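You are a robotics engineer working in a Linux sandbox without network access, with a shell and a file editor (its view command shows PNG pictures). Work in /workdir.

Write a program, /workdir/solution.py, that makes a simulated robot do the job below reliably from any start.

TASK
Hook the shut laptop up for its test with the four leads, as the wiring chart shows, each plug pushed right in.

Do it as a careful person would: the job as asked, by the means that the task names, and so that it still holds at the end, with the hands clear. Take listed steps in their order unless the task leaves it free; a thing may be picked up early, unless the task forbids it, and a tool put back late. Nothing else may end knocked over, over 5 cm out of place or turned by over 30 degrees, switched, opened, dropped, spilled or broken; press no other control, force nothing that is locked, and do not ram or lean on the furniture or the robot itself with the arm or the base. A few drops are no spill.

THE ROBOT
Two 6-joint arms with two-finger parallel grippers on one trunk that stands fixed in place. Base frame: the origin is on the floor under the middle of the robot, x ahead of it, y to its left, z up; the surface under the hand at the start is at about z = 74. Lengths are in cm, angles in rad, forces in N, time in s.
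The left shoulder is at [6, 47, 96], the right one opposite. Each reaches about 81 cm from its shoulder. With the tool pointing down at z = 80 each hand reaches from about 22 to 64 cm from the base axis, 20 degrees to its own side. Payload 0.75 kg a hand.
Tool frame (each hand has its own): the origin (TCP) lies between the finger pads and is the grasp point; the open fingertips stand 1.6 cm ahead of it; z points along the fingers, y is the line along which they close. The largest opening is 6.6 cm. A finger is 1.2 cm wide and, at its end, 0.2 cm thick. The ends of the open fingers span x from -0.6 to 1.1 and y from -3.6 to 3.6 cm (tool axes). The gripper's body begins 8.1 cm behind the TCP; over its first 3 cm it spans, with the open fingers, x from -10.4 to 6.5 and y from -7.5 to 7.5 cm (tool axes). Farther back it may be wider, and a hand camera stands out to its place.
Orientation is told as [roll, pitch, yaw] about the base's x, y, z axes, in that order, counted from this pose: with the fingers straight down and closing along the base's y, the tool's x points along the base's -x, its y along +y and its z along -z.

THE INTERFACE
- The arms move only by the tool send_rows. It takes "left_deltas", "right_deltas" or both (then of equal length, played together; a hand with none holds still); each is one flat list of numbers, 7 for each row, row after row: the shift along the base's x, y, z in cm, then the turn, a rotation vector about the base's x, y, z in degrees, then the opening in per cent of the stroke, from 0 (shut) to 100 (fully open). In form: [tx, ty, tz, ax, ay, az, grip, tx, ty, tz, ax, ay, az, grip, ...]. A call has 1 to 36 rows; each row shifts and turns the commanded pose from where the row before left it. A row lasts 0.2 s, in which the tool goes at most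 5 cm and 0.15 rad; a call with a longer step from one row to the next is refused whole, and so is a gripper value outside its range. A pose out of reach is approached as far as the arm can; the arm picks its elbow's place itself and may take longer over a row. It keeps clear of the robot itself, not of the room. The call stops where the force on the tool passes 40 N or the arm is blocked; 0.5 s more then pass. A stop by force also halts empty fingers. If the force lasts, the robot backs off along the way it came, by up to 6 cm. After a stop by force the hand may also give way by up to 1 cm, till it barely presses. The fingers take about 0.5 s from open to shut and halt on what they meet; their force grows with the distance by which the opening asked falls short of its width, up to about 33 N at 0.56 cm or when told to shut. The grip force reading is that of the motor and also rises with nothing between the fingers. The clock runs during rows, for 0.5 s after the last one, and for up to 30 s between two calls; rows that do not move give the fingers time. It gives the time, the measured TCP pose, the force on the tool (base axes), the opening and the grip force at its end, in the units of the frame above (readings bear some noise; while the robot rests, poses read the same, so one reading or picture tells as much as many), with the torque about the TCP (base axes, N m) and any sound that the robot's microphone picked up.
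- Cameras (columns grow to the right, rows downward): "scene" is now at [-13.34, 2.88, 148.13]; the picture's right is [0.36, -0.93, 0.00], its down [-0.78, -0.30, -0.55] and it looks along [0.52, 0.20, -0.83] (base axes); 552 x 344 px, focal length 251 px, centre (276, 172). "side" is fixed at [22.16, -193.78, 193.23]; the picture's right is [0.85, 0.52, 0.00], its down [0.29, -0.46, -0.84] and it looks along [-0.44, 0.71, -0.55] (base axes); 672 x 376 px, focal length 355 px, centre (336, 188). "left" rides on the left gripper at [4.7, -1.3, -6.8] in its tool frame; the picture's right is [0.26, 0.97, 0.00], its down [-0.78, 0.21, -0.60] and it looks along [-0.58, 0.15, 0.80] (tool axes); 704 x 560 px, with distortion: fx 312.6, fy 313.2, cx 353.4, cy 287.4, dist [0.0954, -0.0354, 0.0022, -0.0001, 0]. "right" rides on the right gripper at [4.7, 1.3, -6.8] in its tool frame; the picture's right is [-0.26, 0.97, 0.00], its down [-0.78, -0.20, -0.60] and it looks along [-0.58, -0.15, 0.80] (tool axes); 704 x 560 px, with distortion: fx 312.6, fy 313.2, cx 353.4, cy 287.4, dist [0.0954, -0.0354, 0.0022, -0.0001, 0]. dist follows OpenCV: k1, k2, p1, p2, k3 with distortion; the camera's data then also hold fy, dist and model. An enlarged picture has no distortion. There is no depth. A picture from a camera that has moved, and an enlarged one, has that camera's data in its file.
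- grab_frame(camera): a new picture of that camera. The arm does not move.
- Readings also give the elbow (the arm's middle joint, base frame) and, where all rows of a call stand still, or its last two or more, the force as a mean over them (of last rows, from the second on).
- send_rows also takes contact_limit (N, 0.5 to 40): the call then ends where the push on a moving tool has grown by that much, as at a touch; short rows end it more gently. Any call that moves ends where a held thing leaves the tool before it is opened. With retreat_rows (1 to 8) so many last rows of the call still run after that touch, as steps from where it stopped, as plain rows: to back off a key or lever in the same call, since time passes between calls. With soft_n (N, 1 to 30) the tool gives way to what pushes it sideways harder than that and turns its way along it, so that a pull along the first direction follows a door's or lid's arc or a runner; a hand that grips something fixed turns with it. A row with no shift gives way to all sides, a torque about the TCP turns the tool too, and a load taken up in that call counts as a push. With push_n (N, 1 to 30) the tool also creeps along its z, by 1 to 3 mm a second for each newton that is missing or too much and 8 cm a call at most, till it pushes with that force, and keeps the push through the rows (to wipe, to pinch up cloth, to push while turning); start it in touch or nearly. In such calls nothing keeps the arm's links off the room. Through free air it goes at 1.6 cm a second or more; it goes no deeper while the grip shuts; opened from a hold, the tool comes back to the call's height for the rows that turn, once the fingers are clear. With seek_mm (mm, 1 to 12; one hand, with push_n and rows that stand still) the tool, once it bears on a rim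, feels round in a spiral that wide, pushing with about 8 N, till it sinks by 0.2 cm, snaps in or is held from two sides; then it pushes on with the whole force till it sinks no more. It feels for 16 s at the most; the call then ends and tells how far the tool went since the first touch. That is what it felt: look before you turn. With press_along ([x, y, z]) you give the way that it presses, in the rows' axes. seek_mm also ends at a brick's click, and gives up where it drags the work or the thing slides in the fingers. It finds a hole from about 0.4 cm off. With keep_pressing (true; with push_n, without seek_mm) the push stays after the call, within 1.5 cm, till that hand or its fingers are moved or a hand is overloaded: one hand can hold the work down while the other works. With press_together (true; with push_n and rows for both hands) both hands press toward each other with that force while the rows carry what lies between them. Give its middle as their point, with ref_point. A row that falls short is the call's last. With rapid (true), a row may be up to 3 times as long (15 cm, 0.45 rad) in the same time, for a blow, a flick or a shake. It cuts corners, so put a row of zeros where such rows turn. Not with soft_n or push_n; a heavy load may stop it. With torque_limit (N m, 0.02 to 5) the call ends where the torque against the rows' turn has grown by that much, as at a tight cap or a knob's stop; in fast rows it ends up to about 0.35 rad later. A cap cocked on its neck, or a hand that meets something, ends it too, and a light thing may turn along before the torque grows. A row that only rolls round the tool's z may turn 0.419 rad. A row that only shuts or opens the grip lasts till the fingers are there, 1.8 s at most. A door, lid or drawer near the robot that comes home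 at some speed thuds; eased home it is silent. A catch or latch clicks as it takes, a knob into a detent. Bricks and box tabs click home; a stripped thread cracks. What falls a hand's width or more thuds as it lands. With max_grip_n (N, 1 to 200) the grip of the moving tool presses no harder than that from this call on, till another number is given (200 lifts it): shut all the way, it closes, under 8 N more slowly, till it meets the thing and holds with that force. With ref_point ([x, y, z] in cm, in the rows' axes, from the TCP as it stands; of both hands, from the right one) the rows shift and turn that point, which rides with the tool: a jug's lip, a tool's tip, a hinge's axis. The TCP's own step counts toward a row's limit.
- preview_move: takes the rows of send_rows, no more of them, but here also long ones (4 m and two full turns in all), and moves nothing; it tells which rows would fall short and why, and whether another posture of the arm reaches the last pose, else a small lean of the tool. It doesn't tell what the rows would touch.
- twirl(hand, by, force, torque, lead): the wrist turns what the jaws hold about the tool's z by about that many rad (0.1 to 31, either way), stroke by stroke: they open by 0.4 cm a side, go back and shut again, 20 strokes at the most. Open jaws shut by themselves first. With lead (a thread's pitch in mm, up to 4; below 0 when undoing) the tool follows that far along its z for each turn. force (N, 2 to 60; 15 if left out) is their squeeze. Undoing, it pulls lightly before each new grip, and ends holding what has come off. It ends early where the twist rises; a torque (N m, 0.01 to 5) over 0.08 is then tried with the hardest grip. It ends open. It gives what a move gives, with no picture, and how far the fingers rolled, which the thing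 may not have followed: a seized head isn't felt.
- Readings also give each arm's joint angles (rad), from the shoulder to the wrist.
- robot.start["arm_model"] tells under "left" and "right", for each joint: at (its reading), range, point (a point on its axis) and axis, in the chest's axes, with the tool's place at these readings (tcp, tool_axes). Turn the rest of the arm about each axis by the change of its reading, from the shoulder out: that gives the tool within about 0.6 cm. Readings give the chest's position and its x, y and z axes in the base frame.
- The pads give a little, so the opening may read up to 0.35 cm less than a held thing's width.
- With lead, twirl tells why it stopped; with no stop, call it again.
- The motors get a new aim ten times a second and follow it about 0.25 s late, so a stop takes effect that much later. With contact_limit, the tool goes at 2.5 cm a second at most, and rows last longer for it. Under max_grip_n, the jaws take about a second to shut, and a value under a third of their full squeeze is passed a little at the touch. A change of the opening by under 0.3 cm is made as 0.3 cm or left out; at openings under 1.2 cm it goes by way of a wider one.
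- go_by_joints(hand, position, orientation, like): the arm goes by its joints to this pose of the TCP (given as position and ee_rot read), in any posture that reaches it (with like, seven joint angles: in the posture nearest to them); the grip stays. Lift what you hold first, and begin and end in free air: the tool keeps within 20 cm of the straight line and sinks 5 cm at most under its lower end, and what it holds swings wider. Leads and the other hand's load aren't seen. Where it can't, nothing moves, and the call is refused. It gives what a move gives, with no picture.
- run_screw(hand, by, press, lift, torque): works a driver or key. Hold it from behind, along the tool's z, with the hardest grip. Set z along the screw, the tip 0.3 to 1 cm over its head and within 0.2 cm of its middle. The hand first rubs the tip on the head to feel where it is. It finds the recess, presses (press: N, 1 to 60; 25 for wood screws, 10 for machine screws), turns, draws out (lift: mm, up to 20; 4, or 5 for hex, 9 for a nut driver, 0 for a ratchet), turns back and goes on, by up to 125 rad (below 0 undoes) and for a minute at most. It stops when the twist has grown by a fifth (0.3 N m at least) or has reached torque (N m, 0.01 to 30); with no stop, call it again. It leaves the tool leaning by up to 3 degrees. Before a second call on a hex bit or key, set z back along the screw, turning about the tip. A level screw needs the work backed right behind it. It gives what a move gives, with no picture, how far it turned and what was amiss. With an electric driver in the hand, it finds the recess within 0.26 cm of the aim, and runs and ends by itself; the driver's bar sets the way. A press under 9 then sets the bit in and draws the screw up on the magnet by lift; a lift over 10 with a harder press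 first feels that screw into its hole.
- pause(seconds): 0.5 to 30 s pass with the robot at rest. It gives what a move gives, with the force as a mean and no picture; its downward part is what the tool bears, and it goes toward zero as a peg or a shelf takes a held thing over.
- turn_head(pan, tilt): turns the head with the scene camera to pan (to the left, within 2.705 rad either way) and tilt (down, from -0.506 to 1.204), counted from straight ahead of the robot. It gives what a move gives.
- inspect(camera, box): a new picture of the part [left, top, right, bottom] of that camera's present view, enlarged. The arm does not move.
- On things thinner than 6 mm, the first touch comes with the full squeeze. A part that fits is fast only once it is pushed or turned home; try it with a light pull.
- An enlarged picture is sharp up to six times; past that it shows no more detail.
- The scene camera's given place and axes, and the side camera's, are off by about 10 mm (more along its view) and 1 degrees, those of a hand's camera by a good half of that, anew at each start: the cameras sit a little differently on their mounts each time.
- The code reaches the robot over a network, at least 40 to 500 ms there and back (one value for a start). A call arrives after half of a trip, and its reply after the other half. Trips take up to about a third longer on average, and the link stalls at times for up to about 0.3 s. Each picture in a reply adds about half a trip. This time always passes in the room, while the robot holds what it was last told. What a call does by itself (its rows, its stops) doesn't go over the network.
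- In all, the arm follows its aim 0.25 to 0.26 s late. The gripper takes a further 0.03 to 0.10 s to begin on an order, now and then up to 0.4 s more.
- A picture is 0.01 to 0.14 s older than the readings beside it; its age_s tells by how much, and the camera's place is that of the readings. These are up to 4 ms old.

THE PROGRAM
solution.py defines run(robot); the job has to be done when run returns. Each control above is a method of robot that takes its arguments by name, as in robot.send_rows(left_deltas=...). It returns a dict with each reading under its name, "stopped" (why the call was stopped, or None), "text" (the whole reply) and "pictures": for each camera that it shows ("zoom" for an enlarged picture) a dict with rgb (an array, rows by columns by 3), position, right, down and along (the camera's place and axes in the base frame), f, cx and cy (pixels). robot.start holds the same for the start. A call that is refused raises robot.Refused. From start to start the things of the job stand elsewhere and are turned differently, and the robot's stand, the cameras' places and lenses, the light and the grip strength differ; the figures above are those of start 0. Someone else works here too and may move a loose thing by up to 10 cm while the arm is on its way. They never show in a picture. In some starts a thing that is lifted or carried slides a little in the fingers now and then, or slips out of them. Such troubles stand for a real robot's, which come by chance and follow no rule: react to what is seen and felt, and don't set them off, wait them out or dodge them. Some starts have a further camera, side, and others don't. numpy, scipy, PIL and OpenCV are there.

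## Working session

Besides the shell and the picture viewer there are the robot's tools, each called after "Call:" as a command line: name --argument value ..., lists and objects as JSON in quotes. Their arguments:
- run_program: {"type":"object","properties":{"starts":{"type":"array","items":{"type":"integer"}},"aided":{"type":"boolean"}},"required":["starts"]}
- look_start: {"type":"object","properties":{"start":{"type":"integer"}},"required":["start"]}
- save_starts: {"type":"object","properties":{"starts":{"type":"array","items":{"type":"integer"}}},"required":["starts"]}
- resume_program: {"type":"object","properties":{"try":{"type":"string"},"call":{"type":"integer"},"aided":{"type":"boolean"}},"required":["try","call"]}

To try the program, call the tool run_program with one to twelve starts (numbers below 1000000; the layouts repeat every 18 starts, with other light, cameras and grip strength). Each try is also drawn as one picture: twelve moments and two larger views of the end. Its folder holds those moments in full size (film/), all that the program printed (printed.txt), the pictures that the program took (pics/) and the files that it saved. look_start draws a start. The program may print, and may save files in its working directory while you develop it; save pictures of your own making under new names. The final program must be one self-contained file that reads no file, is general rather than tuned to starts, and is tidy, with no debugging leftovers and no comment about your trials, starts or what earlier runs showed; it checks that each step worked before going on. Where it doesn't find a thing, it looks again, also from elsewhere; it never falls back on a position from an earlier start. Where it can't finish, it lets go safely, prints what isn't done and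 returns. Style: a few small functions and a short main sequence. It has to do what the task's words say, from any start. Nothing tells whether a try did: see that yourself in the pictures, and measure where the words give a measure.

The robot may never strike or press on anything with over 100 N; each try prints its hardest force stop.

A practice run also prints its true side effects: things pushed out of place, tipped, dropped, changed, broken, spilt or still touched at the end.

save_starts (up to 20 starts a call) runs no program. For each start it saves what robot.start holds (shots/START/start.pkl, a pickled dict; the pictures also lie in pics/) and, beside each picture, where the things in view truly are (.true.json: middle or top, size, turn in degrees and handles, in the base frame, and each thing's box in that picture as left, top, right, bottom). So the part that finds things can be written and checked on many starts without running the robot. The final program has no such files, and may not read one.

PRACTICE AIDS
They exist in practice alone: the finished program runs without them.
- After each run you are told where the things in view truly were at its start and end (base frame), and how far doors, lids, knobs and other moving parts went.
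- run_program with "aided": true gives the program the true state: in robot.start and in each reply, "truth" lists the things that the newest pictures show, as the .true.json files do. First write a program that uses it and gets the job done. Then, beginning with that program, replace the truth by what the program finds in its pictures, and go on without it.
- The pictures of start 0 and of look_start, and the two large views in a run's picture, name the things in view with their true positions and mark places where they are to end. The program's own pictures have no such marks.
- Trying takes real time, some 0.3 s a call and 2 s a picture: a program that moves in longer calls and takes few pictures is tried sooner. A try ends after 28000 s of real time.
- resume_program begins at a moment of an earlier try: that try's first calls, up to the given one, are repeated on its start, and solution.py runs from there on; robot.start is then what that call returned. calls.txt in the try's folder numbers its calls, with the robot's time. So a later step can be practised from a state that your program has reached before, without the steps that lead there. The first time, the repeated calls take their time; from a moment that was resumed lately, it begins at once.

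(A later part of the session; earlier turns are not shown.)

```bash
cd /workdir && cat src/01_geom.py src/02_fit.py src/03_model.py
```

```text
import itertools
from collections import namedtuple

import cv2
import numpy as np
from scipy.spatial import ConvexHull
from scipy.spatial.transform import Rotation

X, Y, Z = np.eye(3)
DEG = np.pi / 180


class Trouble(Exception):
    """A step did not work out."""


# ---------------------------------------------------------------- poses (4 x 4, cm)

def frame(position=(0, 0, 0), rotation=np.eye(3)):
    pose = np.eye(4)
    pose[:3, :3], pose[:3, 3] = rotation, position
    return pose


def turn(vector):
    return Rotation.from_rotvec(vector).as_matrix()


def apply(pose, points):
    return np.asarray(points) @ pose[:3, :3].T + pose[:3, 3]


def gap(goal, pose):
    """Shift and rotation vector that lead from pose to goal."""
    spin = Rotation.from_matrix(goal[:3, :3] @ pose[:3, :3].T).as_rotvec()
    return np.r_[goal[:3, 3] - pose[:3, 3], spin]


def moved(pose, step):
    return frame(pose[:3, 3] + step[:3], turn(step[3:]) @ pose[:3, :3])


def raised(pose, height):
    return frame(Z * height) @ pose


def heading(pose):
    return np.arctan2(pose[1, 0], pose[0, 0])


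def level(position, direction=0.0):
    return frame(position, turn(Z * direction))


inv, norm = np.linalg.inv, np.linalg.norm


def unit(vectors):
    return vectors / np.maximum(norm(vectors, axis=-1, keepdims=True), 1e-9)


# ---------------------------------------------------------------- convex solids and their outlines

METAL = (np.nan,) * 3


def tone(rgb):
    return np.log(np.asarray(rgb, np.float32) + 20)


class Solid:
    """A convex body of one colour (METAL: of any), with sample points along its edges."""

    def __init__(self, corners, colour, weight=1.0, spacing=0.25):
        hull = ConvexHull(corners)
        self.colour, self.weight = tone(colour), weight
        self.corners, self.middle = hull.points, hull.points.mean(0)
        self.planes = np.unique(hull.equations.round(6), axis=0)
        rows = []
        for face, side in itertools.product(range(len(hull.simplices)), range(3)):
            other = hull.neighbors[face, side]
            left, right = hull.equations[[face, other], :3]
            if other < face or left @ right > 0.99999:
                continue
            a, b = hull.points[np.delete(hull.simplices[face], side)]
            count = int(norm(b - a) / spacing) + 1
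            for share in (np.arange(count) + 0.5) / count:
                rows.append(np.r_[a + share * (b - a), unit(b - a), left, right, norm(b - a) / count])
        self.samples = np.array(rows)

    def outline(self, eye):
        """Points, outward directions and lengths of the outline as seen from eye,
        and the angle under which the solid is seen across it."""
        point, along, left, right, length = np.split(self.samples, [3, 6, 9, 12], axis=1)
        ray = point - eye
        rim = (ray * left).sum(1) * (ray * right).sum(1) < 0
        out = unit(np.cross(along[rim], ray[rim]))
        out *= np.sign((out * (point[rim] - self.middle)).sum(1))[:, None]
        across = (out * point[rim]).sum(1) - (out @ self.corners.T).min(1)
        return point[rim], out, length[rim, 0], across / norm(ray[rim], axis=1)

    def heights(self, points):
        """How far each point lies outside each face."""
        return points @ self.planes[:, :3].T + self.planes[:, 3]

    def reach(self, eye, rays):
        """How far each ray runs till it meets the solid; inf where it misses."""
        slope = rays @ self.planes[:, :3].T + 1e-12
        way = -self.heights(eye) / slope
        enter = np.where(slope < 0, way, 0).max(1)
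        leave = np.where(slope > 0, way, np.inf).min(1)
        return np.where(enter < leave, np.maximum(enter, 0), np.inf)


def box(xs, ys, zs, radius=0.0):
    """Corner points of a box, its edges rounded by radius."""
    low, high = np.sort([xs, ys, zs], axis=1).T
    signs = np.array(list(itertools.product((-1, 1), repeat=3)))
    core = (low + high) / 2 + signs * ((high - low) / 2 - radius)
    if not radius:
        return core
    fan = unit(np.array([v for v in itertools.product(range(3), repeat=3) if max(v) == 2], float))
    return (core[:, None] + signs[:, None] * fan * radius).reshape(-1, 3)


def section(x, width, height, y=0.0, z=0.0):
    """A rectangle across the x axis; a circle of that width where height is None."""
    if height is None:
        angles = np.arange(20) * np.pi / 10
        return np.array([(x, y + width / 2 * np.cos(a), z + width / 2 * np.sin(a)) for a in angles])
    return np.array([(x, y + a * width / 2, z + b * height / 2) for a in (-1, 1) for b in (-1, 1)])


# ---------------------------------------------------------------- fitting solids to a picture

Fit = namedtuple("Fit", "pose match doubt")


class View:
    """A picture without distortion. pose is the camera's pose as the robot tells it."""

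    def __init__(self, picture):
        self.rgb, self.f = picture["rgb"], picture["f"]
        self.centre = np.array([picture["cx"], picture["cy"]]) - 0.5
        if picture.get("dist") is not None:
            lens, plain = (np.array([[self.f, 0, self.centre[0]], [0, fy, self.centre[1]], [0, 0, 1]])
                           for fy in (picture["fy"], self.f))
            self.rgb = cv2.undistort(self.rgb, lens, np.array(picture["dist"]), None, plain)[20:-20, 24:-24]
            self.centre -= (24, 20)
        axes = np.array([picture["right"], picture["down"], picture["along"]]).T
        self.pose = frame(picture["position"], Rotation.from_matrix(axes).as_matrix())
        self.size = np.array(self.rgb.shape[1::-1])
        self.tones = cv2.GaussianBlur(tone(self.rgb), (0, 0), 0.8)

    def pixels(self, points):
        return self.centre + self.f * points[..., :2] / np.maximum(points[..., 2:], 0.3)

    def tones_at(self, pixels):
        return cv2.remap(self.tones, pixels.astype(np.float32), None, cv2.INTER_LINEAR, None, cv2.BORDER_REPLICATE)

    def shows(self, points, border=2):
        pixels = self.pixels(points)
        return (points[..., 2] > 0.5) & ((pixels > border) & (pixels < self.size - border)).all(-1)


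def visible_edges(view, pose, solids, others=()):
    """The outline points of solids (at pose, in the camera's frame) that should stand out.

    others are (pose, solids) pairs that hide them or lie behind them. Each row holds the point,
    its outward direction, the expected change of tone outward, a weight, and whether the
    change may as well go the other way."""
    eye = inv(pose)[:3, 3]
    rows = []
    for solid in solids:
        if solid.weight:
            point, out, length, across = solid.outline(eye)
            row = np.c_[point, out, np.tile(solid.colour, (len(point), 1)), length * solid.weight]
            rows.append(row[across * view.f > 4])
    rows = np.vstack(rows)
    rows = rows[view.shows(apply(pose, rows[:, :3]))]
    rays = apply(pose, rows[:, :3] + 0.02 * rows[:, 3:6])
    nearest, behind = np.full(len(rows), np.inf), np.full((len(rows), 3), np.nan)
    for place, group in [(pose, solids), *others]:
        local = unit(rays) @ place[:3, :3]
        for solid in group:
            way = solid.reach(inv(place)[:3, 3], local)
            behind[way < nearest] = solid.colour
            nearest = np.minimum(nearest, way)
    either = np.isnan(behind - rows[:, 6:9])[:, 0]
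    rows[:, 6:9] = np.nan_to_num(behind - rows[:, 6:9], nan=1.0)
    return np.c_[rows, either][(nearest > norm(rays, axis=1) - 0.15) & (norm(rows[:, 6:9], axis=1) > 0.65)]


def find_steps(view, pose, edges, span):
    """For each edge point: its normal in the picture, the offset to the best step in tone
    within span pixels, and how clear that step is (0 to 1)."""
    points = apply(pose, edges[:, :3])
    pixels = view.pixels(points)
    normal = unit(view.pixels(points + 0.01 * edges[:, 3:6] @ pose[:3, :3].T) - pixels)
    offsets = np.arange(-int(span) - 3, int(span) + 4)
    profile = 0
    for aside in (-1.5, 0, 1.5):
        grid = (pixels + aside * normal[:, ::-1] * (1, -1))[:, None] + offsets[:, None] * normal[:, None]
        profile = profile + (view.tones_at(grid) * unit(edges[:, None, 6:9])).sum(2) / 3
    rise = profile[:, 2:] - profile[:, :-2]
    rise = np.where(edges[:, 10:], abs(rise), rise)
    before, here, after = rise[:, :-2], rise[:, 1:-1], rise[:, 2:]
    clear = np.where((here >= before) & (here > after), np.tanh(np.clip(here - 0.04, 0, None) / 0.25), 0)
    where = offsets[2:-2] + 0.5 * (before - after) / np.minimum(before - 2 * here + after, -1e-6)
    best = np.arange(len(edges)), (clear * np.exp(-(offsets[2:-2] / span) ** 2)).argmax(1)
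    return normal, np.clip(where[best], -span - 2, span + 2), clear[best]


def shifted(pose, step, pivot):
    """pose after a small step of its own frame about pivot."""
    rotation = turn(step[3:])
    return pose @ frame(step[:3] + pivot - rotation @ pivot, rotation)


def edge_equations(view, pose, edges, span, pivot):
    """Rows and right side (cm) that tie a step about pivot to the edges found, with weights."""
    normal, offset, clear = find_steps(view, pose, edges, span)
    points = apply(pose, edges[:, :3])
    pull = np.c_[normal, -(normal * points[:, :2]).sum(1) / points[:, 2]] @ pose[:3, :3]
    scale = points[:, 2] / view.f
    rows = np.c_[pull, np.cross(edges[:, :3] - pivot, pull)]
    return rows, offset * scale, scale, clear * edges[:, 9] / (0.02 ** 2 + (0.7 * scale) ** 2)


def refine(view, guess, edges, doubt, pivot, spans, step):
    """The step from guess that lays edges on the picture, and its covariance. doubt is that of guess."""
    prior = inv(doubt)
    for span in spans:
        rows, want, scale, weight = edge_equations(view, shifted(guess, step, pivot), edges, span, pivot)
        change = np.zeros(6)
        for width in (1.0, 0.6, 0.4):
            miss = (want - rows @ change) / (scale * max(width * span, 1.0))
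            trust = weight / (1 + miss ** 2) ** 2 / max(1, span / 3) ** 2
            doubt = inv(rows.T * trust @ rows + prior)
            change = doubt @ (rows.T * trust @ want - prior @ step)
        step = step + change
    return step, doubt


def agreement(view, pose, edges):
    """The share of edges that the picture shows where pose puts them."""
    if len(edges) < 10:
        return 0.0
    _, offset, clear = find_steps(view, pose, edges, 3)
    weight = edges[:, 9] / apply(pose, edges[:, :3])[:, 2]
    return float(weight @ ((abs(offset) < 2) * np.minimum(1, 3 * clear)) / weight.sum())


def rough_steps(view, guess, edges, doubt, pivot, blur, count=6000, keep=6):
    """The most promising of many random steps, judged on a blurred picture."""
    random = np.random.default_rng(0)
    soft = cv2.GaussianBlur(view.tones, (0, 0), blur)
    slopes = np.stack(np.gradient(soft, axis=(1, 0)), -2) * blur
    weight = edges[:, 9] / apply(guess, edges[:, :3])[:, 2]
    edges = edges[random.choice(len(edges), 250, p=weight / weight.sum())]
    wanted = find_steps(view, guess, edges, 1)[0][:, :, None] * unit(edges[:, None, 6:9])
    steps = random.multivariate_normal(np.zeros(6), doubt, count)
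    arms = edges[:, :3] - pivot
    points = apply(guess, pivot + steps[:, None, :3] + arms @ turn(steps[:, 3:]).transpose(0, 2, 1))
    u, v = np.clip(view.pixels(points), 0, view.size - 1).astype(int).transpose(2, 0, 1)
    merit = np.tanh(np.einsum("nkij,kij->nk", slopes[v, u], wanted) / 0.25) * view.shows(points)
    return steps[np.argsort(-merit.sum(1))[:keep]]


def fit(view, guess, solids, doubt, pivot=np.zeros(3), others=(), search=0, span=1.0):
    """The pose of solids in the camera's frame, and how well the picture agrees with it.

    doubt is the covariance of guess. With search (a blur in pixels) the guess need only be rough."""
    edges = visible_edges(view, guess, solids, others)
    if len(edges) < 10:
        return Fit(guess, 0.0, doubt)
    starts = [np.zeros(6), *(rough_steps(view, guess, edges, doubt, pivot, search) if search else [])]
    spans = np.maximum(span * np.array([14, 10, 7, 5, 3]), 3)
    steps = [refine(view, guess, edges, doubt, pivot, spans[skip:], start)[0] for start in starts for skip in (0, 3)]
    step = max(steps, key=lambda step: agreement(view, shifted(guess, step, pivot), edges) - 0.002 * step @ inv(doubt) @ step)
    edges = visible_edges(view, shifted(guess, step, pivot), solids, others)
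    if len(edges) < 10:
        return Fit(guess, 0.0, doubt)
    step, doubt = refine(view, guess, edges, doubt, pivot, (5, 3, 2, 2), step)
    pose = shifted(guess, step, pivot)
    return Fit(pose, agreement(view, pose, edges), doubt)


def spread(*deviations):
    """A covariance from standard deviations."""
    return np.diag(np.hstack(deviations) ** 2.0)


# ---------------------------------------------------------------- the shapes of the things
# The board's frame lies on the middle of its top: x away from the robot, y to the left.
# A plug's frame lies on the front of its body, a socket's on its mouth; x is the way in.

BODY, CONE = 2.8, 1.0
MIDDLE = frame((-BODY / 2, 0, 0))
BLACK, SHEEN, BEIGE, WOOD = (40, 40, 42), (72, 70, 70), (175, 162, 135), (105, 75, 55)


class Lead:
    """A kind of lead: its colour, its plugs' body (width, height), tip and socket's mouth."""

    def __init__(self, name, colour, body, tip, mouth):
        self.name, self.colour, self.mouth = name, colour, mouth
        (self.width, self.height), (*self.shell, self.tip) = body, tip
        self.solids = self.plug_at(np.eye(4))

    def plug_at(self, pose):
        wide, high = self.shell
        body = box((-BODY, 0), (-self.width / 2, self.width / 2), (-self.height / 2, self.height / 2), 0.2)
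        cone = [section(-BODY, 0.77, None), section(-BODY - CONE, 0.53, None)]
        tip = [section(0, wide, high), section(self.tip - 0.17, wide, high), section(self.tip, wide - 0.26, high and high - 0.26)]
        cable = [section(-BODY - CONE - length, 0.42, None) for length in (0, 0.5)]
        parts = [(body, self.colour, 1), (cone, self.colour, 1), (tip, METAL, 0.5), (cable, self.colour, 0)]
        return [Solid(apply(pose, np.vstack(corners)), colour, weight, 0.1) for corners, colour, weight in parts]


POWER = Lead("black power", (45, 43, 46), (1.29, 1.2), (0.55, None, 1.0), (0.55, None))
NETWORK = Lead("yellow network", (215, 175, 30), (1.48, 1.3), (1.18, 0.79, 1.3), (1.22, 0.8))
DATA = Lead("blue data", (45, 100, 185), (1.69, 1.0), (1.22, 0.45, 0.9), (1.3, 0.52))
VIDEO = Lead("red video", (205, 50, 45), (1.99, 1.1), (1.41, 0.44, 0.9), (1.43, 0.45))
LEADS = [POWER, NETWORK, DATA, VIDEO]


class Socket:
    def __init__(self, name, lead, x, y, z):
        self.name, self.lead, self.pose = name, lead, frame((x, y, z))
        self.plug, (wide, high) = lead.plug_at(self.pose), lead.mouth
        self.solids = [
            Solid(np.vstack([section(x - d, wide + 0.1, high and high + 0.1, y, z) for d in (0, 0.004)]), (170,) * 3, 0),
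            Solid(np.vstack([section(x - d, wide, high, y, z) for d in (0, 0.008)]), (35, 32, 30), 3, 0.1)]


SOCKETS = {name: Socket(name, *rest) for name, *rest in [
    ("laptop POWER", POWER, -3.5, 8.1, 3.3), ("laptop NETWORK", NETWORK, -3.5, 2.7, 3.3),
    ("laptop DATA", DATA, -3.5, -2.7, 3.3), ("laptop VIDEO", VIDEO, -3.5, -8.1, 3.3),
    ("12 V", POWER, 5.8, 38.9, 3.77), ("19 V", POWER, 5.8, 34.1, 3.77),
    ("PORT 1", NETWORK, 5.8, 26.2, 3.47), ("PORT 2", NETWORK, 5.8, 22.6, 3.47), ("PORT 3", NETWORK, 5.8, 19.0, 3.47),
    ("DATA", DATA, 5.8, -20.2, 3.47), ("CHARGE", DATA, 5.8, -25.0, 3.47),
    ("IN 1", VIDEO, 5.8, -34.1, 3.47), ("IN 2", VIDEO, 5.8, -38.9, 3.47)]}


def brackets(xs, ys, length, thickness, height):
    """The corner brackets whose outsides span xs and ys."""
    for (x, inward_x), (y, inward_y) in itertools.product(zip(xs, (1, -1)), zip(ys, (1, -1))):
        for deep, wide in ((length, thickness), (thickness, length)):
            corners = box((x, x + inward_x * deep), (y, y + inward_y * wide), (0, height))
            yield Solid(corners, (42, 42, 43), 1 if inward_x > 0 else 0.2)


def device_solids(y, width, height, colour):
    return [Solid(box((5.8, 15.8), (y - width / 2, y + width / 2), (0, height), 0.3), colour, 0.3),
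            *brackets((5.28, 16.32), (y - width / 2 - 0.52, y + width / 2 + 0.52), 1.9, 0.5, 2.1)]


GROUND = [Solid(box((-22, 24), (-60, 60), (-2, -0.8)), WOOD, 0, 50),
          Solid(box((-17, 17), (-44, 44), (-0.8, 0)), BEIGE, 0.3, 0.5)]
LAPTOP = [Solid(box((-3.5, 15.5), (-14, 14), (2.4, 5.4), 0.4), (55, 58, 66), 0.3),
          Solid(box((-3.02, 15.02), (-13.52, 13.52), (0, 2.4)), (60, 57, 55)),
          Solid(box((2.6, 6), (-3.5, 3.5), (5.3, 5.41)), (245, 238, 175), 0.3),
          *brackets((-4.22, 16.22), (-14.72, 14.72), 3.1, 0.7, 3.26)]
DEVICES = [*device_solids(36.5, 11.2, 6.6, (95, 108, 120)), *device_solids(22.6, 12.4, 5.8, (35, 65, 120)),
           *device_solids(-22.6, 11.2, 6.0, (200, 200, 200)), *device_solids(-36.5, 11.2, 5.9, (45, 45, 50)),
           Solid(box((11, 12.5), (-26.2, -19), (6, 11.8)), (170, 175, 185), 0, 9),
           Solid(box((11.5, 15), (-42.8, -30.2), (5.9, 14.6)), (25, 25, 25), 0, 9)]
BENCH = GROUND + LAPTOP + DEVICES + [solid for socket in SOCKETS.values() for solid in socket.solids]


# Slices through a finger in the tool's frame: x, z, and the inner and outer y beyond the opening.
FINGER_END = [(0.68, 1.7, 0, 0.18), (-0.31, 1.68, 0, 0.18)]
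FINGER_ROOT = [(1.62, -3, 0.5, 2.27), (-1.97, -3, 0.46, 2.27)]
FINGER_SHANK = [(2, -8, 0.9, 3.4), (-3.7, -8, 0.9, 3.4)]
FINGER_HUMP = [(2.3, -3.8, 0.57, 2.4), (2.95, -4.9, 0.68, 2.4), (3.2, -8, 0.95, 2.4), (0, -8, 0.95, 2.4)]


def finger_solids(opening):
    parts = [(FINGER_END + FINGER_ROOT, 1, 0.1), (FINGER_ROOT + FINGER_SHANK, 0, 9), (FINGER_ROOT[:1] + FINGER_HUMP, 0, 9)]
    return [Solid([(x, side * (y + opening / 2), z) for x, z, *ys in slices for y in ys], BLACK, weight, spacing)
            for side in (1, -1) for slices, weight, spacing in parts]


def finger_points(opening):
    """Points along the outer edges of both fingers."""
    slices = np.vstack([*np.linspace(FINGER_END, FINGER_ROOT, 6), *np.linspace(FINGER_ROOT, FINGER_SHANK, 4), FINGER_HUMP])
    return np.array([(x, side * (y + opening / 2), z) for x, z, _, y in slices for side in (1, -1)])
```

```bash
cd /workdir && cat src/04_find.py src/05_arm.py
```

```text
# ---------------------------------------------------------------- finding the board and the plugs

TABLE_Z = 74.0
CELL = 0.125
MAP = np.stack(np.meshgrid(np.arange(-24, 8, CELL), np.arange(-58, 58, CELL), [0.6], indexing="ij"), -1)[:, :, 0]


def rough_board(view):
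    """The board's pose in the base frame at which its pattern of colours suits the picture best."""
    points = np.array(list(itertools.product(np.arange(-19, 18, 2.5), np.arange(-47, 48, 2.5), [50.0])))
    drops = np.array([solid.reach(points, -Z[None]) for solid in BENCH])
    points[:, 2] -= drops.min(0)
    wanted = np.array([solid.colour for solid in BENCH])[drops.argmin(0)]
    places = [level((x, y, TABLE_Z + 0.8), direction * DEG)
              for x in np.arange(28, 68, 1.5) for y in np.arange(-27, 27, 1.5) for direction in range(-12, 13, 4)]
    seen = view.tones_at(view.pixels(np.array([apply(inv(view.pose) @ place, points) for place in places])))
    seen = unit((seen - seen.mean(1, keepdims=True)).reshape(len(places), -1))
    return places[np.argmax(seen @ (wanted - wanted.mean(0)).ravel())]


def colour_map(view, board, blocks):
    """For each cell of MAP the lead whose colour it has; -1 for none.

    board is the bench's pose in the camera's frame, blocks are solids that stand on it."""
    points, eye = apply(board, MAP), inv(board)[:3, 3]
    hidden = (~view.shows(points)).astype(np.uint8)
    for solid in blocks:
        rays = solid.corners - eye
        shadow = eye + rays * (eye[2] - 0.6) / np.maximum(-rays[:, 2:], 0.5)
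        cells = ((shadow - MAP[0, 0])[:, 1::-1] / CELL).astype(np.int32)
        cv2.fillConvexPoly(hidden, cv2.convexHull(cells), 1)
    hidden = cv2.dilate(hidden, np.ones((3, 3))) > 0
    tones = view.tones_at(view.pixels(points))
    on_board = ~hidden & (abs(MAP[..., 0]) < 17) & (abs(MAP[..., 1]) < 44)
    if on_board.any():
        tones += tone(BEIGE) - np.median(tones[on_board], axis=0)
    colours = tone([lead.colour for lead in LEADS] + [SHEEN, BEIGE, WOOD, np.multiply(BEIGE, 0.6)])
    nearest = norm((tones[:, :, None] - colours) @ (np.eye(3) - 0.2), axis=-1).argmin(-1)
    return np.where(hidden, -1, np.array([0, 1, 2, 3, 0, -1, -1, -1])[nearest])


def thick_spots(mask):
    """The middles of the parts of mask that are thicker than a cable, and no thicker than a plug."""
    mask = cv2.morphologyEx(mask.astype(np.uint8), cv2.MORPH_CLOSE, np.ones((3, 3)))
    depth = cv2.GaussianBlur(cv2.distanceTransform(mask, cv2.DIST_L2, 5) * CELL, (0, 0), 2)
    peaks = np.argwhere((depth == cv2.dilate(depth, np.ones((5, 5)))) & (depth > 0.33) & (depth < 1.6))
    for row, column in sorted(peaks, key=lambda cell: -depth[tuple(cell)]):
        if depth[row, column]:
            yield MAP[row, column]
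            cv2.circle(depth, (int(column), int(row)), int(1.2 / CELL), 0, -1)


def likeness(mask, lead, pose):
    """How much the mask looks like a plug at pose: coloured on its body and cable, not before or beside it."""
    def cover(xs, ys, pick):
        points = apply(pose, [(x, y, 0) for x in np.linspace(*xs, 6) for y in ys])
        cells = np.clip(((points - MAP[0, 0])[:, :2] / CELL).round().astype(int), 0, np.array(mask.shape) - 1)
        return pick(mask[tuple(cells.T)].reshape(6, -1), axis=1).mean()

    side = lead.width / 2 + 0.8
    return (cover((-2.5, -0.3), (-0.3, 0, 0.3), np.mean) + cover((-5, -3.2), np.arange(-0.4, 0.5, 0.1), np.max)
            - cover((0.7, 2.5), (-0.3, 0, 0.3), np.max) - cover((-2.5, 0), (-side, side), np.mean)) / 2


def plugs_in(view, board, lead, colours):
    """The plugs of lead that lie on the board or the table."""
    mask, doubt = colours == LEADS.index(lead), spread(0.5, 0.5, 0.1, 0.03, 0.03, 0.25)
    for x, y, _ in thick_spots(mask):
        floor = 0 if abs(x) < 17.5 and abs(y) < 44.5 else -0.8
        guesses = [level((x, y, floor + lead.height / 2), angle * DEG) @ inv(MIDDLE) for angle in range(0, 360, 12)]
        guesses.sort(key=lambda guess: -likeness(mask, lead, guess))
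        tries = [fit(view, board @ guess, lead.solids, doubt, MIDDLE[:3, 3], [(board, GROUND)], span=0.7)
                 for guess in guesses[:5] if likeness(mask, lead, guess) > 0.3]
        if tries:
            seen = max(tries, key=lambda one: one.match + likeness(mask, lead, inv(board) @ one.pose))
            trace("found", view, seen, lead.solids, [(board, GROUND)])
            note("found", "%.2f %.2f" % (seen.match, likeness(mask, lead, inv(board) @ seen.pose)), (inv(board) @ seen.pose)[:2, 3])
            if seen.match > 0.55 and likeness(mask, lead, inv(board) @ seen.pose) > 0.4:
                yield seen._replace(pose=inv(board) @ seen.pose)


class Bench:
    """What is known of the bench, and what the head's camera sees of it while the arms are parked."""

    def __init__(self, robot):
        self.robot, self.board, self.plugged = robot, None, []

    def solids(self):
        return BENCH + [solid for socket in self.plugged for solid in socket.plug]

    def look(self):
        """Find the board. Its pose in the base frame is levelled about the camera."""
        for pan in (0.0, 0.3, -0.3):
            self.robot.turn_head(pan=pan, tilt=0.87)
            self.view = view = View(self.robot.grab_frame(camera="scene")["pictures"]["scene"])
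            guess = inv(view.pose) @ rough_board(view)
            seen = fit(view, guess, BENCH, spread(2, 2, 2, 0.015, 0.015, 0.04), search=2, span=0.5)
            trace("board", view, seen, BENCH, ())
            if seen.match > 0.55:
                self.seen, eye = view.pose @ seen.pose, view.pose[:3, 3]
                upright = turn(np.cross(self.seen[:3, 2], Z))
                board = level(eye + upright @ (self.seen[:3, 3] - eye), heading(self.seen))
                if self.board is None or norm(gap(board, self.board) * (1, 1, 0, 0, 0, 40)) > 1.5:
                    note("board", board[:3, 3], heading(board))
                    self.board = board
                return
        raise Trouble("the board is not to be seen")

    def zoom(self, point, width):
        """An enlarged view of about that many cm around a point, and the board's pose in it."""
        middle = apply(inv(self.view.pose) @ self.seen, point)
        half = self.view.size / self.view.size[0] * width / 2 * self.view.f / middle[2]
        centre = np.clip(self.view.pixels(middle), half, self.view.size - half)
        corners = np.r_[centre - half, centre + half].astype(int).tolist()
        view = View(self.robot.inspect(camera="scene", box=corners)["pictures"]["zoom"])
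        seen = fit(view, inv(view.pose) @ self.seen, self.solids(), spread([0.3] * 3, [0.005] * 3), point, search=4)
        trace("zoom", view, seen, self.solids(), ())
        return view, seen.pose

    def plug_in(self, socket):
        """The pose of the plug that sticks in socket, be it only with its tip; None if there is none."""
        lead = socket.lead
        view, board = self.zoom(apply(socket.pose, (-2, 0, -1)), 32)
        doubt = spread(0.3, 0.05, 0.05, 0.01, 0.06, 0.04)
        tries = [fit(view, board @ socket.pose @ frame((-out, 0, 0)), lead.solids, doubt, others=[(board, BENCH)], span=0.4)
                 for out in (0, 0.4, 0.8)]
        seen = max(tries, key=lambda one: one.match)
        trace("socket", view, seen, lead.solids, [(board, BENCH)])
        note("socket", socket.name, "%.2f" % seen.match, g6(gap(socket.pose, inv(board) @ seen.pose)))
        return inv(board) @ seen.pose if seen.match > 0.6 else None

    def loose_plugs(self, lead):
        """The poses of the loose plugs of lead, the clearest first."""
        blocks = LAPTOP + DEVICES + [solid for socket in self.plugged for solid in socket.plug]
        self.clutter, found = np.zeros(MAP.shape[:2], bool), []
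        for y in (31, 0, -31):
            view, board = self.zoom(np.array([-5, y, 0]), 48)
            colours = colour_map(view, board, blocks)
            self.clutter |= (colours >= 0) & (colours != LEADS.index(lead))
            found += plugs_in(view, board, lead, colours)
        poses = []
        for seen in sorted(found, key=lambda one: -one.match):
            if all(norm(gap(seen.pose @ MIDDLE, other @ MIDDLE)[:3]) > 1.3 for other in poses):
                poses.append(seen.pose)
        return poses[:2 - sum(socket.lead is lead for socket in self.plugged)]

    def clutter_at(self, pose):
        """How many square cm of other leads lie where a plug at pose and the fingers would be."""
        local = apply(inv(pose), MAP[self.clutter])
        return ((abs(local[:, 0] + 1.3) < 3) & (abs(local[:, 1]) < 2.2)).sum() * CELL ** 2


# ---------------------------------------------------------------- one arm

JOINTS = [0, 1, 3, 4, 5, 6]
STROKE = 6.6
DOWN = np.diag([-1.0, 1.0, -1.0])
STICKING = np.array([4.5, 11.5, 7.5, 1.5, 1.5, 3.5]) / 1000
STIFFNESS = np.array([90, 250, 220, 62, 115, 40]) * 100
WAIST_GIVE = 0.108


class Chain:
    """The kinematics of an arm."""

    def __init__(self, start, side):
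        model, chest = start["arm_model"][side], np.array(start["chest position"])
        self.at, self.limits = np.array(model["at"])[JOINTS], np.array(model["range"])[JOINTS].T
        self.points, self.axes = np.array(model["point"])[JOINTS] + chest, unit(np.array(model["axis"])[JOINTS])
        self.tool = frame(model["tcp"] + chest, Rotation.from_matrix(np.transpose(model["tool_axes"])).as_matrix())

    def forward(self, angles):
        """The tool's pose and its Jacobian."""
        pose, points, axes = np.eye(4), [], []
        for point, axis, spin in zip(self.points, self.axes, turn(self.axes * (angles - self.at)[:, None])):
            points.append(apply(pose, point))
            axes.append(pose[:3, :3] @ axis)
            pose = pose @ frame(point - spin @ point, spin)
        pose = pose @ self.tool
        return pose, np.vstack([np.cross(axes, pose[:3, 3] - points).T, np.transpose(axes)])

    def solve(self, goal, angles):
        """Joint angles near the given ones that reach goal, or come nearest to it."""
        for _ in range(40):
            pose, jacobian = self.forward(angles)
            step = np.linalg.lstsq(jacobian, gap(goal, pose), rcond=None)[0]
            angles = angles + step / max(1, abs(step).max() / 0.3)
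            if abs(step).max() < 1e-5:
                break
        return angles

    def posture(self, goal):
        """The joint angles for goal with the elbow up, and how far (rad) they keep from all limits."""
        way, ahead = goal[:3, 3] - self.points[1], -goal[:3, 0]
        waist = -np.arctan2(way[1], way[0])
        angles = self.solve(goal, np.array([waist, 0.4, 1.2, 0, 1.4, waist + np.arctan2(ahead[1], ahead[0])]))
        angles = (angles + np.pi) % (2 * np.pi) - np.pi
        if norm(gap(goal, self.forward(angles)[0])) > 0.01:
            return angles, -1.0
        return angles, min(*(angles - self.limits[0]), *(self.limits[1] - angles), angles[4], 1.9 - abs(angles[3]))


class Arm:
    """Moves a soft arm whose joints stick. Poses here are those that its motors tell."""

    def __init__(self, robot, side):
        self.robot, self.side, self.chain = robot, side, Chain(robot.start, side)
        self.grip = 100.0
        self.read(robot.start)
        self.restart_aim()

    def read(self, reply):
        self.reply, self.opening = reply, reply[f"{self.side}_grip_width"]
        self.angles = np.array(reply[f"{self.side}_joint angles"])[JOINTS]
        self.pose, self.jacobian = self.chain.forward(self.angles)

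    def restart_aim(self):
        self.aim = self.angles
        self.lag = np.c_[np.zeros(6), STICKING]
        self.doubt = np.array([np.diag([0.02, 0.3 * band]) ** 2 for band in STICKING])

    def rows_to(self, aim, speed):
        """Rows that lead the command in a straight line to the pose of the joint angles aim."""
        step = gap(self.chain.forward(aim)[0], self.chain.forward(self.aim)[0])
        count = int(max(norm(step[:3]) / 0.2 / speed, norm(step[3:]) / min(0.14, speed * 0.012))) + 1
        self.aim = aim
        return [[*step[:3] / count, *step[3:] / count / DEG, self.grip]] * count

    def send(self, aims, speed=10.0, rest=0):
        rows = [row for aim in aims for row in self.rows_to(aim, speed)] + [[0] * 6 + [self.grip]] * rest
        for first in range(0, len(rows), 36):
            deltas = np.ravel(rows[first:first + 36]).tolist()
            self.read(self.robot.send_rows(**{f"{self.side}_deltas": deltas}))
            if self.reply["stopped"]:
                self.restart_aim()
                raise Trouble(f"the {self.side} arm was stopped: {self.reply['stopped']}")

    def step_to(self, goal, speed=10.0):
        """One move to goal. Each joint's aim is set beyond it by the lag seen so far."""
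        before, target = self.angles, self.chain.solve(goal, self.angles)
        way = np.sign(target - before) * (abs(target - before) > 0.0008)
        middle = target + self.lag[:, 0]
        self.send([middle, middle + way * self.lag[:, 1]], speed)
        note_step(self, goal, before, target, way)
        self.learn_lag(self.angles - before, way)

    def sweep(self, goals, speed):
        """A long move through goals, on which the wrist turns the way that its joints allow."""
        aims, pose, angles = [], self.pose, self.angles
        for goal in goals:
            target, margin = self.chain.posture(goal)
            if margin < 0:
                raise Trouble(f"the {self.side} arm does not reach that far")
            count = int(max(norm(gap(goal, pose)[:3]) / 4.5, abs(target - angles).max() / 0.13)) + 1
            for share in np.arange(1, count + 1) / count:
                between = angles + share * (target - angles)
                straight = self.chain.forward(between)[0]
                straight[:3, 3] = pose[:3, 3] + share * (goal[:3, 3] - pose[:3, 3])
                exact = self.chain.solve(straight, between)
                aims.append((exact if abs(exact - between).max() < 0.4 else between) + self.lag[:, 0])
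            pose, angles = goal, target
        self.send(aims, speed)
        self.doubt[:, 0, 0] += 0.01 ** 2

    def press(self, goal, force, point):
        """Aim for goal and push there with force (N, base axes) at a point in the tool's frame.

        What is too much for the waist is taken off it by a share of force along the arm."""
        before, target = self.angles, self.chain.solve(goal, self.angles)
        way = np.clip((target - before) / 0.003, -1, 1)
        give = (self.jacobian[:3] + np.cross(self.jacobian[3:].T, self.pose[:3, :3] @ point).T) / STIFFNESS
        waist = force @ give[:, 0]
        force = force - Y * (waist - np.clip(waist, -WAIST_GIVE, WAIST_GIVE)) / give[1, 0]
        self.send([target + self.lag[:, 0] + way * self.lag[:, 1] + force @ give], 4, rest=2)
        note_step(self, goal, before, target, way)

    def learn_lag(self, change, way):
        """A Kalman filter for each joint's sag and for the band in which it sticks."""
        for joint, (lag, doubt) in enumerate(zip(self.lag, self.doubt)):
            doubt += np.diag([0.001 + 0.02 * norm(change), 0.0002]) ** 2
            side = np.sign(change[joint]) if abs(change[joint]) > max(0.002, 0.5 * lag[1]) else way[joint]
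            if side:
                effect = np.array([1, side])
                surprise = self.aim[joint] - self.angles[joint] - effect @ lag
                doubt[0, 0] += max(0, abs(surprise) - 0.012) ** 2
                gain = doubt @ effect / (effect @ doubt @ effect + 0.0025 ** 2)
                lag += gain * surprise
                doubt -= np.outer(gain, effect @ doubt)
            lag[1] = np.clip(lag[1], 0.3 * STICKING[joint], 2.5 * STICKING[joint])

    def set_opening(self, opening):
        self.grip = float(np.clip(100 * opening / STROKE, 0, 100))
        self.send([], rest=3)
```

```bash
cd /workdir && cat src/06_hand.py
```

```text
# ---------------------------------------------------------------- an arm with its camera

CLOSE_UP = [212, 150, 492, 373]
PALM = np.array([*itertools.product(np.linspace(-10.4, 6.5, 8), np.linspace(-7.5, 7.5, 7), [-8.1]), (5.5, 0, -6)])


def tool_pose(position, lean=0.0, direction=0.0):
    """The tool with its fingers down and leaning forward; direction 0 looks along x."""
    return level(position, direction) @ frame(rotation=turn(-Y * lean) @ DOWN)


class Offsets:
    """A Kalman filter for why the tool is not where the motors tell: offsets of the six joints,
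    of the board's pose and of the camera's, and a rest that holds for one place only."""

    START = spread([0.012] * 3, [0.035] * 3, [1.3] * 3, [0.012] * 3, [0.15] * 3, [0.007] * 3)
    DRIFT = spread([0.0003] * 6, [0.015] * 3, [0.0003] * 3, [0.0] * 6)
    REST = spread([0.12] * 3, [0.005] * 3)

    def __init__(self):
        self.values, self.doubt = np.zeros(18), self.START
        self.rest, self.place = np.zeros(6), np.zeros(3)

    def predict(self, told, jacobian):
        """The step from the told pose to the true one (board's frame), and its covariance."""
        lever = np.eye(6)
        lever[:3, 3:] = np.cross(np.eye(3), told[:3, 3]).T
        self.effect = np.c_[jacobian, lever, np.kron(np.eye(2), told[:3, :3])]
        near = np.exp(-norm(told[:3, 3] - self.place) / 10)
        return self.effect @ self.values + near * self.rest, self.effect @ self.doubt @ self.effect.T + self.REST

    def learn(self, told, jacobian, error, doubt):
        expected = self.predict(told, jacobian)[1]
        gain = self.doubt @ self.effect.T @ inv(expected + doubt)
        self.values = self.values + gain @ (error - self.effect @ self.values)
        self.doubt = self.doubt - gain @ self.effect @ self.doubt + self.DRIFT
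        self.rest, self.place = error - self.effect @ self.values, told[:3, 3]


class Hand(Arm):
    """An arm that finds out by its camera where it truly is. Poses are in the board's frame."""

    def __init__(self, robot, side, bench):
        super().__init__(robot, side)
        self.bench, self.sign = bench, 1 if side == "left" else -1
        self.seats = [inv(self.pose) @ View(robot.start["pictures"][side]).pose]
        self.mount, self.offsets = self.seats[0], Offsets()
        self.lead, self.held = None, None

    def state(self):
        """The told pose and the Jacobian in the board's frame."""
        back = inv(self.bench.board)
        return back @ self.pose, np.kron(np.eye(2), back[:3, :3]) @ self.jacobian

    @property
    def error(self):
        return self.offsets.predict(*self.state())[0]

    @property
    def tool(self):
        return moved(self.state()[0], self.error)

    @property
    def plug(self):
        return self.tool @ self.held

    def told(self, goal):
        """What the motors tell when the tool is at goal."""
        return self.bench.board @ moved(goal, -self.error)

    def ease(self, goal, opening):
        """How well the tool can be at goal: above 0 where it is in reach and clear of the devices."""
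        margin = min(self.chain.posture(self.told(goal))[1] - 0.06, 0.25)
        if margin < 0:
            return margin
        points = apply(goal, np.vstack([PALM, finger_points(opening)]))
        return min(margin, *(0.3 * (solid.heights(points).max(1).min() - 0.15) for solid in LAPTOP + DEVICES))

    def go(self, goal, within=np.inf, speed=8.0):
        """Move to goal, and correct till the tool is within that many cm of it."""
        for _ in range(5):
            self.step_to(self.told(goal), speed)
            if norm(gap(goal, self.tool) * (1, 1, 1, 3, 3, 3)) < within:
                break

    def travel(self, *goals):
        self.sweep([self.told(goal) for goal in goals], 9 if self.lead else 20)
        self.go(goals[-1])

    def park(self):
        rise = [raised(self.pose, 7)] if self.pose[2, 3] < TABLE_Z + 18 else []
        self.sweep(rise + [tool_pose((24, 58 * self.sign, TABLE_Z + 30))], 22)
        return True

    def picture(self):
        """A view from the hand. The arm creeps, so its pose is taken anew from the camera's."""
        view = View(self.robot.grab_frame(camera=self.side)["pictures"][self.side])
        self.seats.append(inv(self.chain.forward(self.angles)[0]) @ view.pose)
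        seat = moved(self.seats[0], np.median([gap(seat, self.seats[0]) for seat in self.seats], axis=0))
        self.pose = view.pose @ inv(seat)
        return view

    def close_up(self):
        return View(self.robot.inspect(camera=self.side, box=CLOSE_UP)["pictures"]["zoom"])

    def calibrate(self):
        """Find the camera's place on the hand by its view of the fingers over the bare board."""
        backdrop = [(np.eye(4), [Solid(box((-99, 99), (-99, 99), (30, 31)), BEIGE, 0, 200)])]
        self.grip, self.offsets = 60.0, Offsets()
        for x, y in ((-13, 7), (-14, 11), (-16, 3), (-16, 14), (-17, 18), (-19, 22), (-21, 26)):
            place = tool_pose((x, y * self.sign, 8))
            if min(self.ease(place, 0), self.ease(raised(place, 6), 0)) < 0.05:
                continue
            self.travel(raised(place, 6), place)
            view, fingers = self.picture(), finger_solids(self.opening)
            seen = fit(view, inv(self.seats[0]), fingers, spread([0.5] * 3, [0.005] * 3), self.seats[0][:3, 3], backdrop, 4)
            trace("calibrate", view, seen, fingers, backdrop)
            if seen.match > 0.7:
                self.mount, self.lens = inv(seen.pose), frame(rotation=self.close_up().pose[:3, :3].T @ view.pose[:3, :3])
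                return self.locate()
        raise Trouble(f"the {self.side} camera does not show the fingers")

    def locate(self):
        """Correct the tool's pose by a view of the bench; return that view."""
        view, camera, solids = self.picture(), inv(self.mount), self.bench.solids()
        others = [(camera, finger_solids(self.opening))] + ([(camera @ self.held, self.lead.solids)] if self.lead else [])
        tool, doubt = self.tool, self.offsets.predict(*self.state())[1]
        seen = fit(view, camera @ inv(tool), solids, doubt, tool[:3, 3], others, 5 * (doubt.trace() > 0.1))
        if seen.match < 0.7:
            wider = fit(view, camera @ inv(tool), solids, 9 * doubt, tool[:3, 3], others, 4)
            seen = wider if wider.match > max(seen.match + 0.2, 0.75) else seen
        trace("locate", view, seen, solids, others, self, camera @ inv(tool), doubt)
        if seen.match < 0.45:
            raise Trouble(f"the {self.side} camera does not show the bench")
        self.offsets.learn(*self.state(), gap(inv(seen.pose) @ camera, self.state()[0]), seen.doubt)
        return view

    def spot(self, lead, guess, doubt, view=None, search=0):
        """The pose of the plug near guess, from view or else from a close-up.

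        Where the plug would hardly stand out from its backdrop, guess holds."""
        camera = inv(self.mount) if view else self.lens @ inv(self.mount)
        view, board = view or self.close_up(), camera @ inv(self.tool)
        others = [(camera, finger_solids(self.opening)), (board, self.bench.solids())]
        if view.shows(apply(board @ guess, MIDDLE[:3, 3])) and len(visible_edges(view, board @ guess, lead.solids, others)) < 25:
            note("few edges")
            return guess
        for widen, blur in ((1, search), (2, 6), (4, 8)):
            seen = fit(view, board @ guess, lead.solids, widen ** 2 * doubt, MIDDLE[:3, 3], others, blur)
            trace("plug", view, seen, lead.solids, others)
            if seen.match > 0.6:
                return inv(board) @ seen.pose
        raise Trouble(f"the {lead.name} plug is not where it was expected")

    def held_plug(self):
        """Look where the plug in the fingers is."""
        if abs(self.opening - self.lead.width) > 0.4:
            raise Trouble(f"the {self.lead.name} plug is not in the fingers")
        return self.see_plug(spread(0.15, 0.07, 0.15, 0.02, 0.05, 0.02))

    def see_plug(self, doubt, search=0):
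        self.locate()
        pose = self.spot(self.lead, self.plug, doubt, search=search)
        self.held = inv(self.tool) @ pose
        return pose
```

```bash
cd /workdir && cat src/07_skills.py src/09_main.py
```

```text
# ---------------------------------------------------------------- choosing a hand and a grasp

ROOM = 1.3
CARRY_Z = 6.5
HOME = 0.13


def grasp(lead, lean):
    """The tool's pose in the plug's frame: fingers on its sides, the camera over its cable."""
    pose = tool_pose((0, 0, 0), lean * DEG)
    pose[:3, 3] = np.array([-2.05, 0, 0.17 - lead.height / 2]) - pose[:3, :3] @ (0.68, 0, 1.7)
    return pose


def grasps(lead):
    """The grasps that serve to plug in, the best first."""
    return [grasp(lead, lean) for lean in (18, 24, 12, 30)]


def best_way(hands, lead, poses, choices):
    """The hand and grasp that suit all these poses of a plug best, and how well."""
    best = -1.0, None, None
    for (rank, choice), hand in itertools.product(enumerate(choices), hands):
        ease = min(hand.ease(pose @ choice, lead.width + ROOM) for pose in poses)
        if ease > 0 and ease * 0.9 ** rank > best[0]:
            best = ease * 0.9 ** rank, hand, choice
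    return best


def relay_place(hand, hands, socket):
    """A free place on the board to which hand can bring its plug, and from which it can be plugged in."""
    lead, slant = socket.lead, np.clip(heading(hand.plug) / 2, -45 * DEG, 45 * DEG)
    ways = [(other, choice) for choice in grasps(lead) for other in hands if other.ease(socket.pose @ choice, lead.width + ROOM) > 0]

    def ease(place):
        take = [max((other.ease(level(place[:3, 3], angle) @ choice, lead.width + ROOM) for other, choice in ways), default=-1)
                for angle in (0, slant)]
        return min(hand.ease(place @ inv(hand.held), lead.width + ROOM), *take, 0.2)

    places = [level((x, y, lead.height / 2), slant) for x in (-9, -12) for y in range(-18, 19, 2)]
    rated = [(ease(place), 0.04 * hand.bench.clutter_at(place) + 0.002 * norm(gap(place, socket.pose)[:2]), place) for place in places]
    margin, _, place = max(rated, key=lambda one: one[0] - one[1] if one[0] > 0 else -9)
    if margin <= 0:
        raise Trouble(f"no hand can bring the {lead.name} plug to {socket.name}")
    return place


# ---------------------------------------------------------------- handling a plug

def hover(hand, lead, pose, choice):
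    """Go over the plug that lies near pose, and see where it is."""
    hand.grip = 100 * (lead.width + ROOM) / STROKE
    hand.travel(raised(pose @ choice, 11), raised(pose @ choice, 6))
    pose = hand.spot(lead, pose, spread(0.4, 0.4, 0.15, 0.03, 0.05, 0.1), hand.locate(), search=4)
    return come_closer(hand, lead, pose, raised(pose @ choice, 3))


def come_closer(hand, lead, pose, goal):
    hand.go(goal, 0.15)
    return hand.spot(lead, pose, spread(0.2, 0.2, 0.12, 0.03, 0.03, 0.04), hand.locate())


def pick(hand, lead, pose, choice):
    """Grip the plug over which the hand hovers."""
    for height, within in ((1.4, 0.25), (0, 0.15)):
        for _ in range(3):
            if norm(gap(raised(pose @ choice, height), hand.tool)[:3]) > within:
                pose = come_closer(hand, lead, pose, raised(pose @ choice, height))
    note("pick", g6(gap(pose @ choice, hand.tool)))
    hand.lead, hand.held = lead, inv(hand.tool) @ pose
    hand.held[1, 3] = 0
    hand.set_opening(0)
    hand.held_plug()
    note("held", hand.opening, g6(gap(choice @ hand.held, np.eye(4))))


def carry(hand, goal):
    """Bring the plug over goal, around the laptop's corner."""
    start, hold = hand.plug, inv(hand.held)
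    start, goal = (level((*pose[:2, 3], CARRY_Z), heading(pose)) for pose in (start, goal))
    front, back = sorted((start, goal), key=lambda pose: pose[0, 3])
    corner = level((front[0, 3], back[1, 3], CARRY_Z), (heading(start) + heading(goal)) / 2)
    round_about = min(abs(start[1, 3]), abs(goal[1, 3])) < 18 and hand.ease(corner @ hold, 0) > 0
    hand.travel(*(pose @ hold for pose in ([start, corner, goal] if round_about else [start, goal])))


def let_go(hand):
    hand.set_opening(hand.lead.width + 1.0)
    hand.lead = None


def put_down(hand, place):
    carry(hand, place)
    for height in (1.5, 0.1):
        hand.go(raised(place, height) @ inv(hand.held), 0.2, speed=5)
    let_go(hand)


# ---------------------------------------------------------------- plugging in

def before(socket, distance):
    """The plug's pose with its tip that far before the socket's mouth."""
    return socket.pose @ frame((-socket.lead.tip - distance, 0, 0))


def tip_gap(socket, plug):
    """The step from a plug's tip to the socket's mouth; its x is below 0 once the tip is in."""
    return gap(socket.pose, plug @ frame(X * socket.lead.tip))


def is_in(socket, plug):
    miss = tip_gap(socket, plug)
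    return miss[0] < -0.2 and norm(miss[1:3]) < 0.6


def is_home(socket, plug):
    return is_in(socket, plug) and gap(socket.pose, plug)[0] < HOME


def can_insert(hand, socket):
    return hand.ease(socket.pose @ inv(hand.held), socket.lead.width) > -0.03


def line_up(hand, socket):
    """Bring the tip to just before the socket's mouth."""
    for distance in (1.8, 0.9) + (0.4,) * 7:
        hand.go(before(socket, distance) @ inv(hand.held), 0.1 if distance < 1 else 0.4, speed=5)
        miss = tip_gap(socket, hand.held_plug())
        note("line", g6(miss))
        if distance < 0.5 and norm(miss[1:3]) < 0.09 and norm(miss[3:]) < 1.5 * DEG:
            return


def push(hand, socket, force, lead=0.3):
    """Aim deeper by lead, press with force (N, board's axes) and see where the plug gets."""
    tip = socket.lead.tip
    depth = min(max(-tip_gap(socket, hand.plug)[0], -0.05) + lead, tip)
    goal = hand.told(before(socket, -depth) @ inv(hand.held))
    hand.press(goal, hand.bench.board[:3, :3] @ force, apply(hand.held, X * tip))
    miss = tip_gap(socket, hand.held_plug())
    note("push", force, "%.2f" % (miss[0] + tip), g6(miss), hand.reply.get(hand.side + "_mean force"), heard(hand))
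    return miss


def slide_in(hand, socket):
    """Press lightly, and slide the tip off the rim till it is in the mouth."""
    force, lead = np.zeros(3), 0.3
    for _ in range(7):
        miss = push(hand, socket, force, lead)
        caught = norm(miss[1:3]) > 0.07
        if miss[0] < (-0.28 if caught else -0.15):
            return True
        if caught:
            force, lead = np.r_[2, force[1:] + 2 * unit(miss[1:3])], 0.15
        else:
            force, lead = X * min(force[0] + 4, 12), 0.3
    return False


def push_home(hand, socket):
    """Push harder step by step, till the plug's body meets the socket and stays there.

    A share of the push goes down, the more where it starts to lift the device."""
    down = 1.0
    for force in (8, 14, 20, 25, 29, 32, 36):
        met = is_home(socket, hand.plug)
        miss = push(hand, socket, force * X - down * Z)
        down += 3 * (miss[2] < -0.12)
        snapped = "snap" in str(hand.reply.get("heard"))
        if is_home(socket, hand.plug) and (snapped or force >= (20 if met else 25)) or miss[0] > -0.15:
            break
    hand.press(hand.pose, 3 * hand.bench.board[:3, 0], np.zeros(3))


def release(hand, socket):
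    """Let go of the plug in socket, and see that it stays home."""
    pose = hand.plug
    hand.set_opening(socket.lead.width + 1.0)
    hand.held = inv(hand.tool) @ pose
    try:
        pose = hand.see_plug(spread(0.2, 0.15, 0.15, 0.02, 0.03, 0.02))
    finally:
        hand.lead = None
    note("released", g6(gap(socket.pose, pose)))
    if not is_home(socket, pose):
        raise Trouble(f"the plug is not home in {socket.name}")


def insert(hand, socket):
    """Plug the held plug into socket. A plug that has gone in is never pulled back."""
    for _ in range(4):
        if not can_insert(hand, socket):
            raise Trouble(f"the {socket.lead.name} plug has shifted in the fingers")
        try:
            if not is_in(socket, hand.plug):
                line_up(hand, socket)
            if is_in(socket, hand.plug) or slide_in(hand, socket):
                push_home(hand, socket)
        except Trouble as trouble:
            print(trouble)
        if is_home(socket, hand.held_plug()):
            return release(hand, socket)
    raise Trouble(f"the plug does not go into {socket.name}")


# ---------------------------------------------------------------- the job

WIRING = ["19 V", "laptop POWER", "IN 2", "laptop VIDEO", "PORT 2", "laptop NETWORK", "DATA", "laptop DATA"]


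def attempt(step, *arguments):
    """Run a step; if it does not work out, tell why and return None."""
    try:
        return step(*arguments)
    except Trouble as trouble:
        print(trouble)


def lay_aside(hand, socket):
    """Lay the held plug on the board before socket."""
    if norm(tip_gap(socket, hand.plug)[:3]) < 1.5:
        hand.go(frame(-1.5 * X) @ hand.tool, 0.4, speed=3)
    x, y = hand.plug[:2, 3]
    put_down(hand, level((min(x, -9 if abs(y) < 18 else 0), y, hand.lead.height / 2), heading(hand.plug)))


def clear(hand, socket):
    """Empty the hand and park it."""
    if hand.lead and hand.opening > 0.6 and not is_in(socket, hand.plug):
        attempt(lay_aside, hand, socket)
    if hand.lead:
        attempt(let_go, hand)
    any(attempt(hand.park) for _ in range(3))


def seat(hands, socket, pose):
    """Grip the plug that sticks in socket, and push it home."""
    _, hand, choice = best_way(hands, socket.lead, [socket.pose], grasps(socket.lead))
    if not hand:
        raise Trouble(f"no hand reaches {socket.name}")
    try:
        pose = hover(hand, socket.lead, pose, choice)
        note("seat", g6(gap(socket.pose, pose)))
        pick(hand, socket.lead, pose, choice)
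        insert(hand, socket)
        return True
    finally:
        clear(hand, socket)


def choose_plug(hands, socket):
    """A loose plug for socket with a hand and a grasp; if possible, with those that can plug it in."""
    lead = socket.lead
    poses = sorted(hands[0].bench.loose_plugs(lead), key=lambda pose: -pose[0, 3])
    note("loose", [(p[:3, 3].round(1).tolist(), round(heading(p) / DEG)) for p in poses])
    for pose, goals in itertools.product(poses, ([socket.pose], [])):
        ease, hand, choice = best_way(hands, lead, [pose, *goals], grasps(lead))
        if hand:
            note("way", hand.side, "%.2f" % ease, np.arccos(-choice[2, 2]) / DEG)
            return pose, hand, choice
    raise Trouble(f"no loose {lead.name} plug is to be seen in reach")


def fetch_and_plug(hands, socket):
    """One go at filling socket. False if the plug has only been passed on to where a hand can use it."""
    pose, hand, choice = choose_plug(hands, socket)
    try:
        pick(hand, socket.lead, hover(hand, socket.lead, pose, choice), choice)
        if not can_insert(hand, socket):
            place = relay_place(hand, hands, socket)
            note("relay", place[:3, 3], heading(place) / DEG)
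            put_down(hand, place)
            return False
        carry(hand, before(socket, 2.3))
        hand.held_plug()
        insert(hand, socket)
        return True
    finally:
        clear(hand, socket)


def connect(bench, hands, socket):
    """One go at socket. True once its plug has been seen home."""
    note("==", socket.name)
    bench.look()
    pose = bench.plug_in(socket)
    return fetch_and_plug(hands, socket) if pose is None else seat(hands, socket, pose)


def check(bench):
    """Keep as plugged only those sockets in which the head's camera sees a plug right in."""
    bench.look()
    poses = [bench.plug_in(socket) for socket in bench.plugged]
    bench.plugged = [socket for socket, pose in zip(bench.plugged, poses) if pose is not None and gap(socket.pose, pose)[0] < 0.18]


def set_up(bench, hands):
    for hand in hands:
        hand.park()
    bench.look()
    for hand in hands:
        hand.calibrate()
        hand.park()
    return True


def run(robot):
    bench = Bench(robot)
    hands = [Hand(robot, side, bench) for side in ("left", "right")]
    todo = sockets = [SOCKETS[name] for name in WIRING]
    ready = any(attempt(set_up, bench, hands) for _ in range(3))
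    for _ in range(3 * ready):
        for socket in todo:
            if any(attempt(connect, bench, hands, socket) for _ in range(4)):
                bench.plugged.append(socket)
        attempt(check, bench)
        todo = [socket for socket in sockets if socket not in bench.plugged]
        if not todo:
            return print("All eight plugs are home.")
    print("Not done:", ", ".join(socket.name for socket in todo))
```

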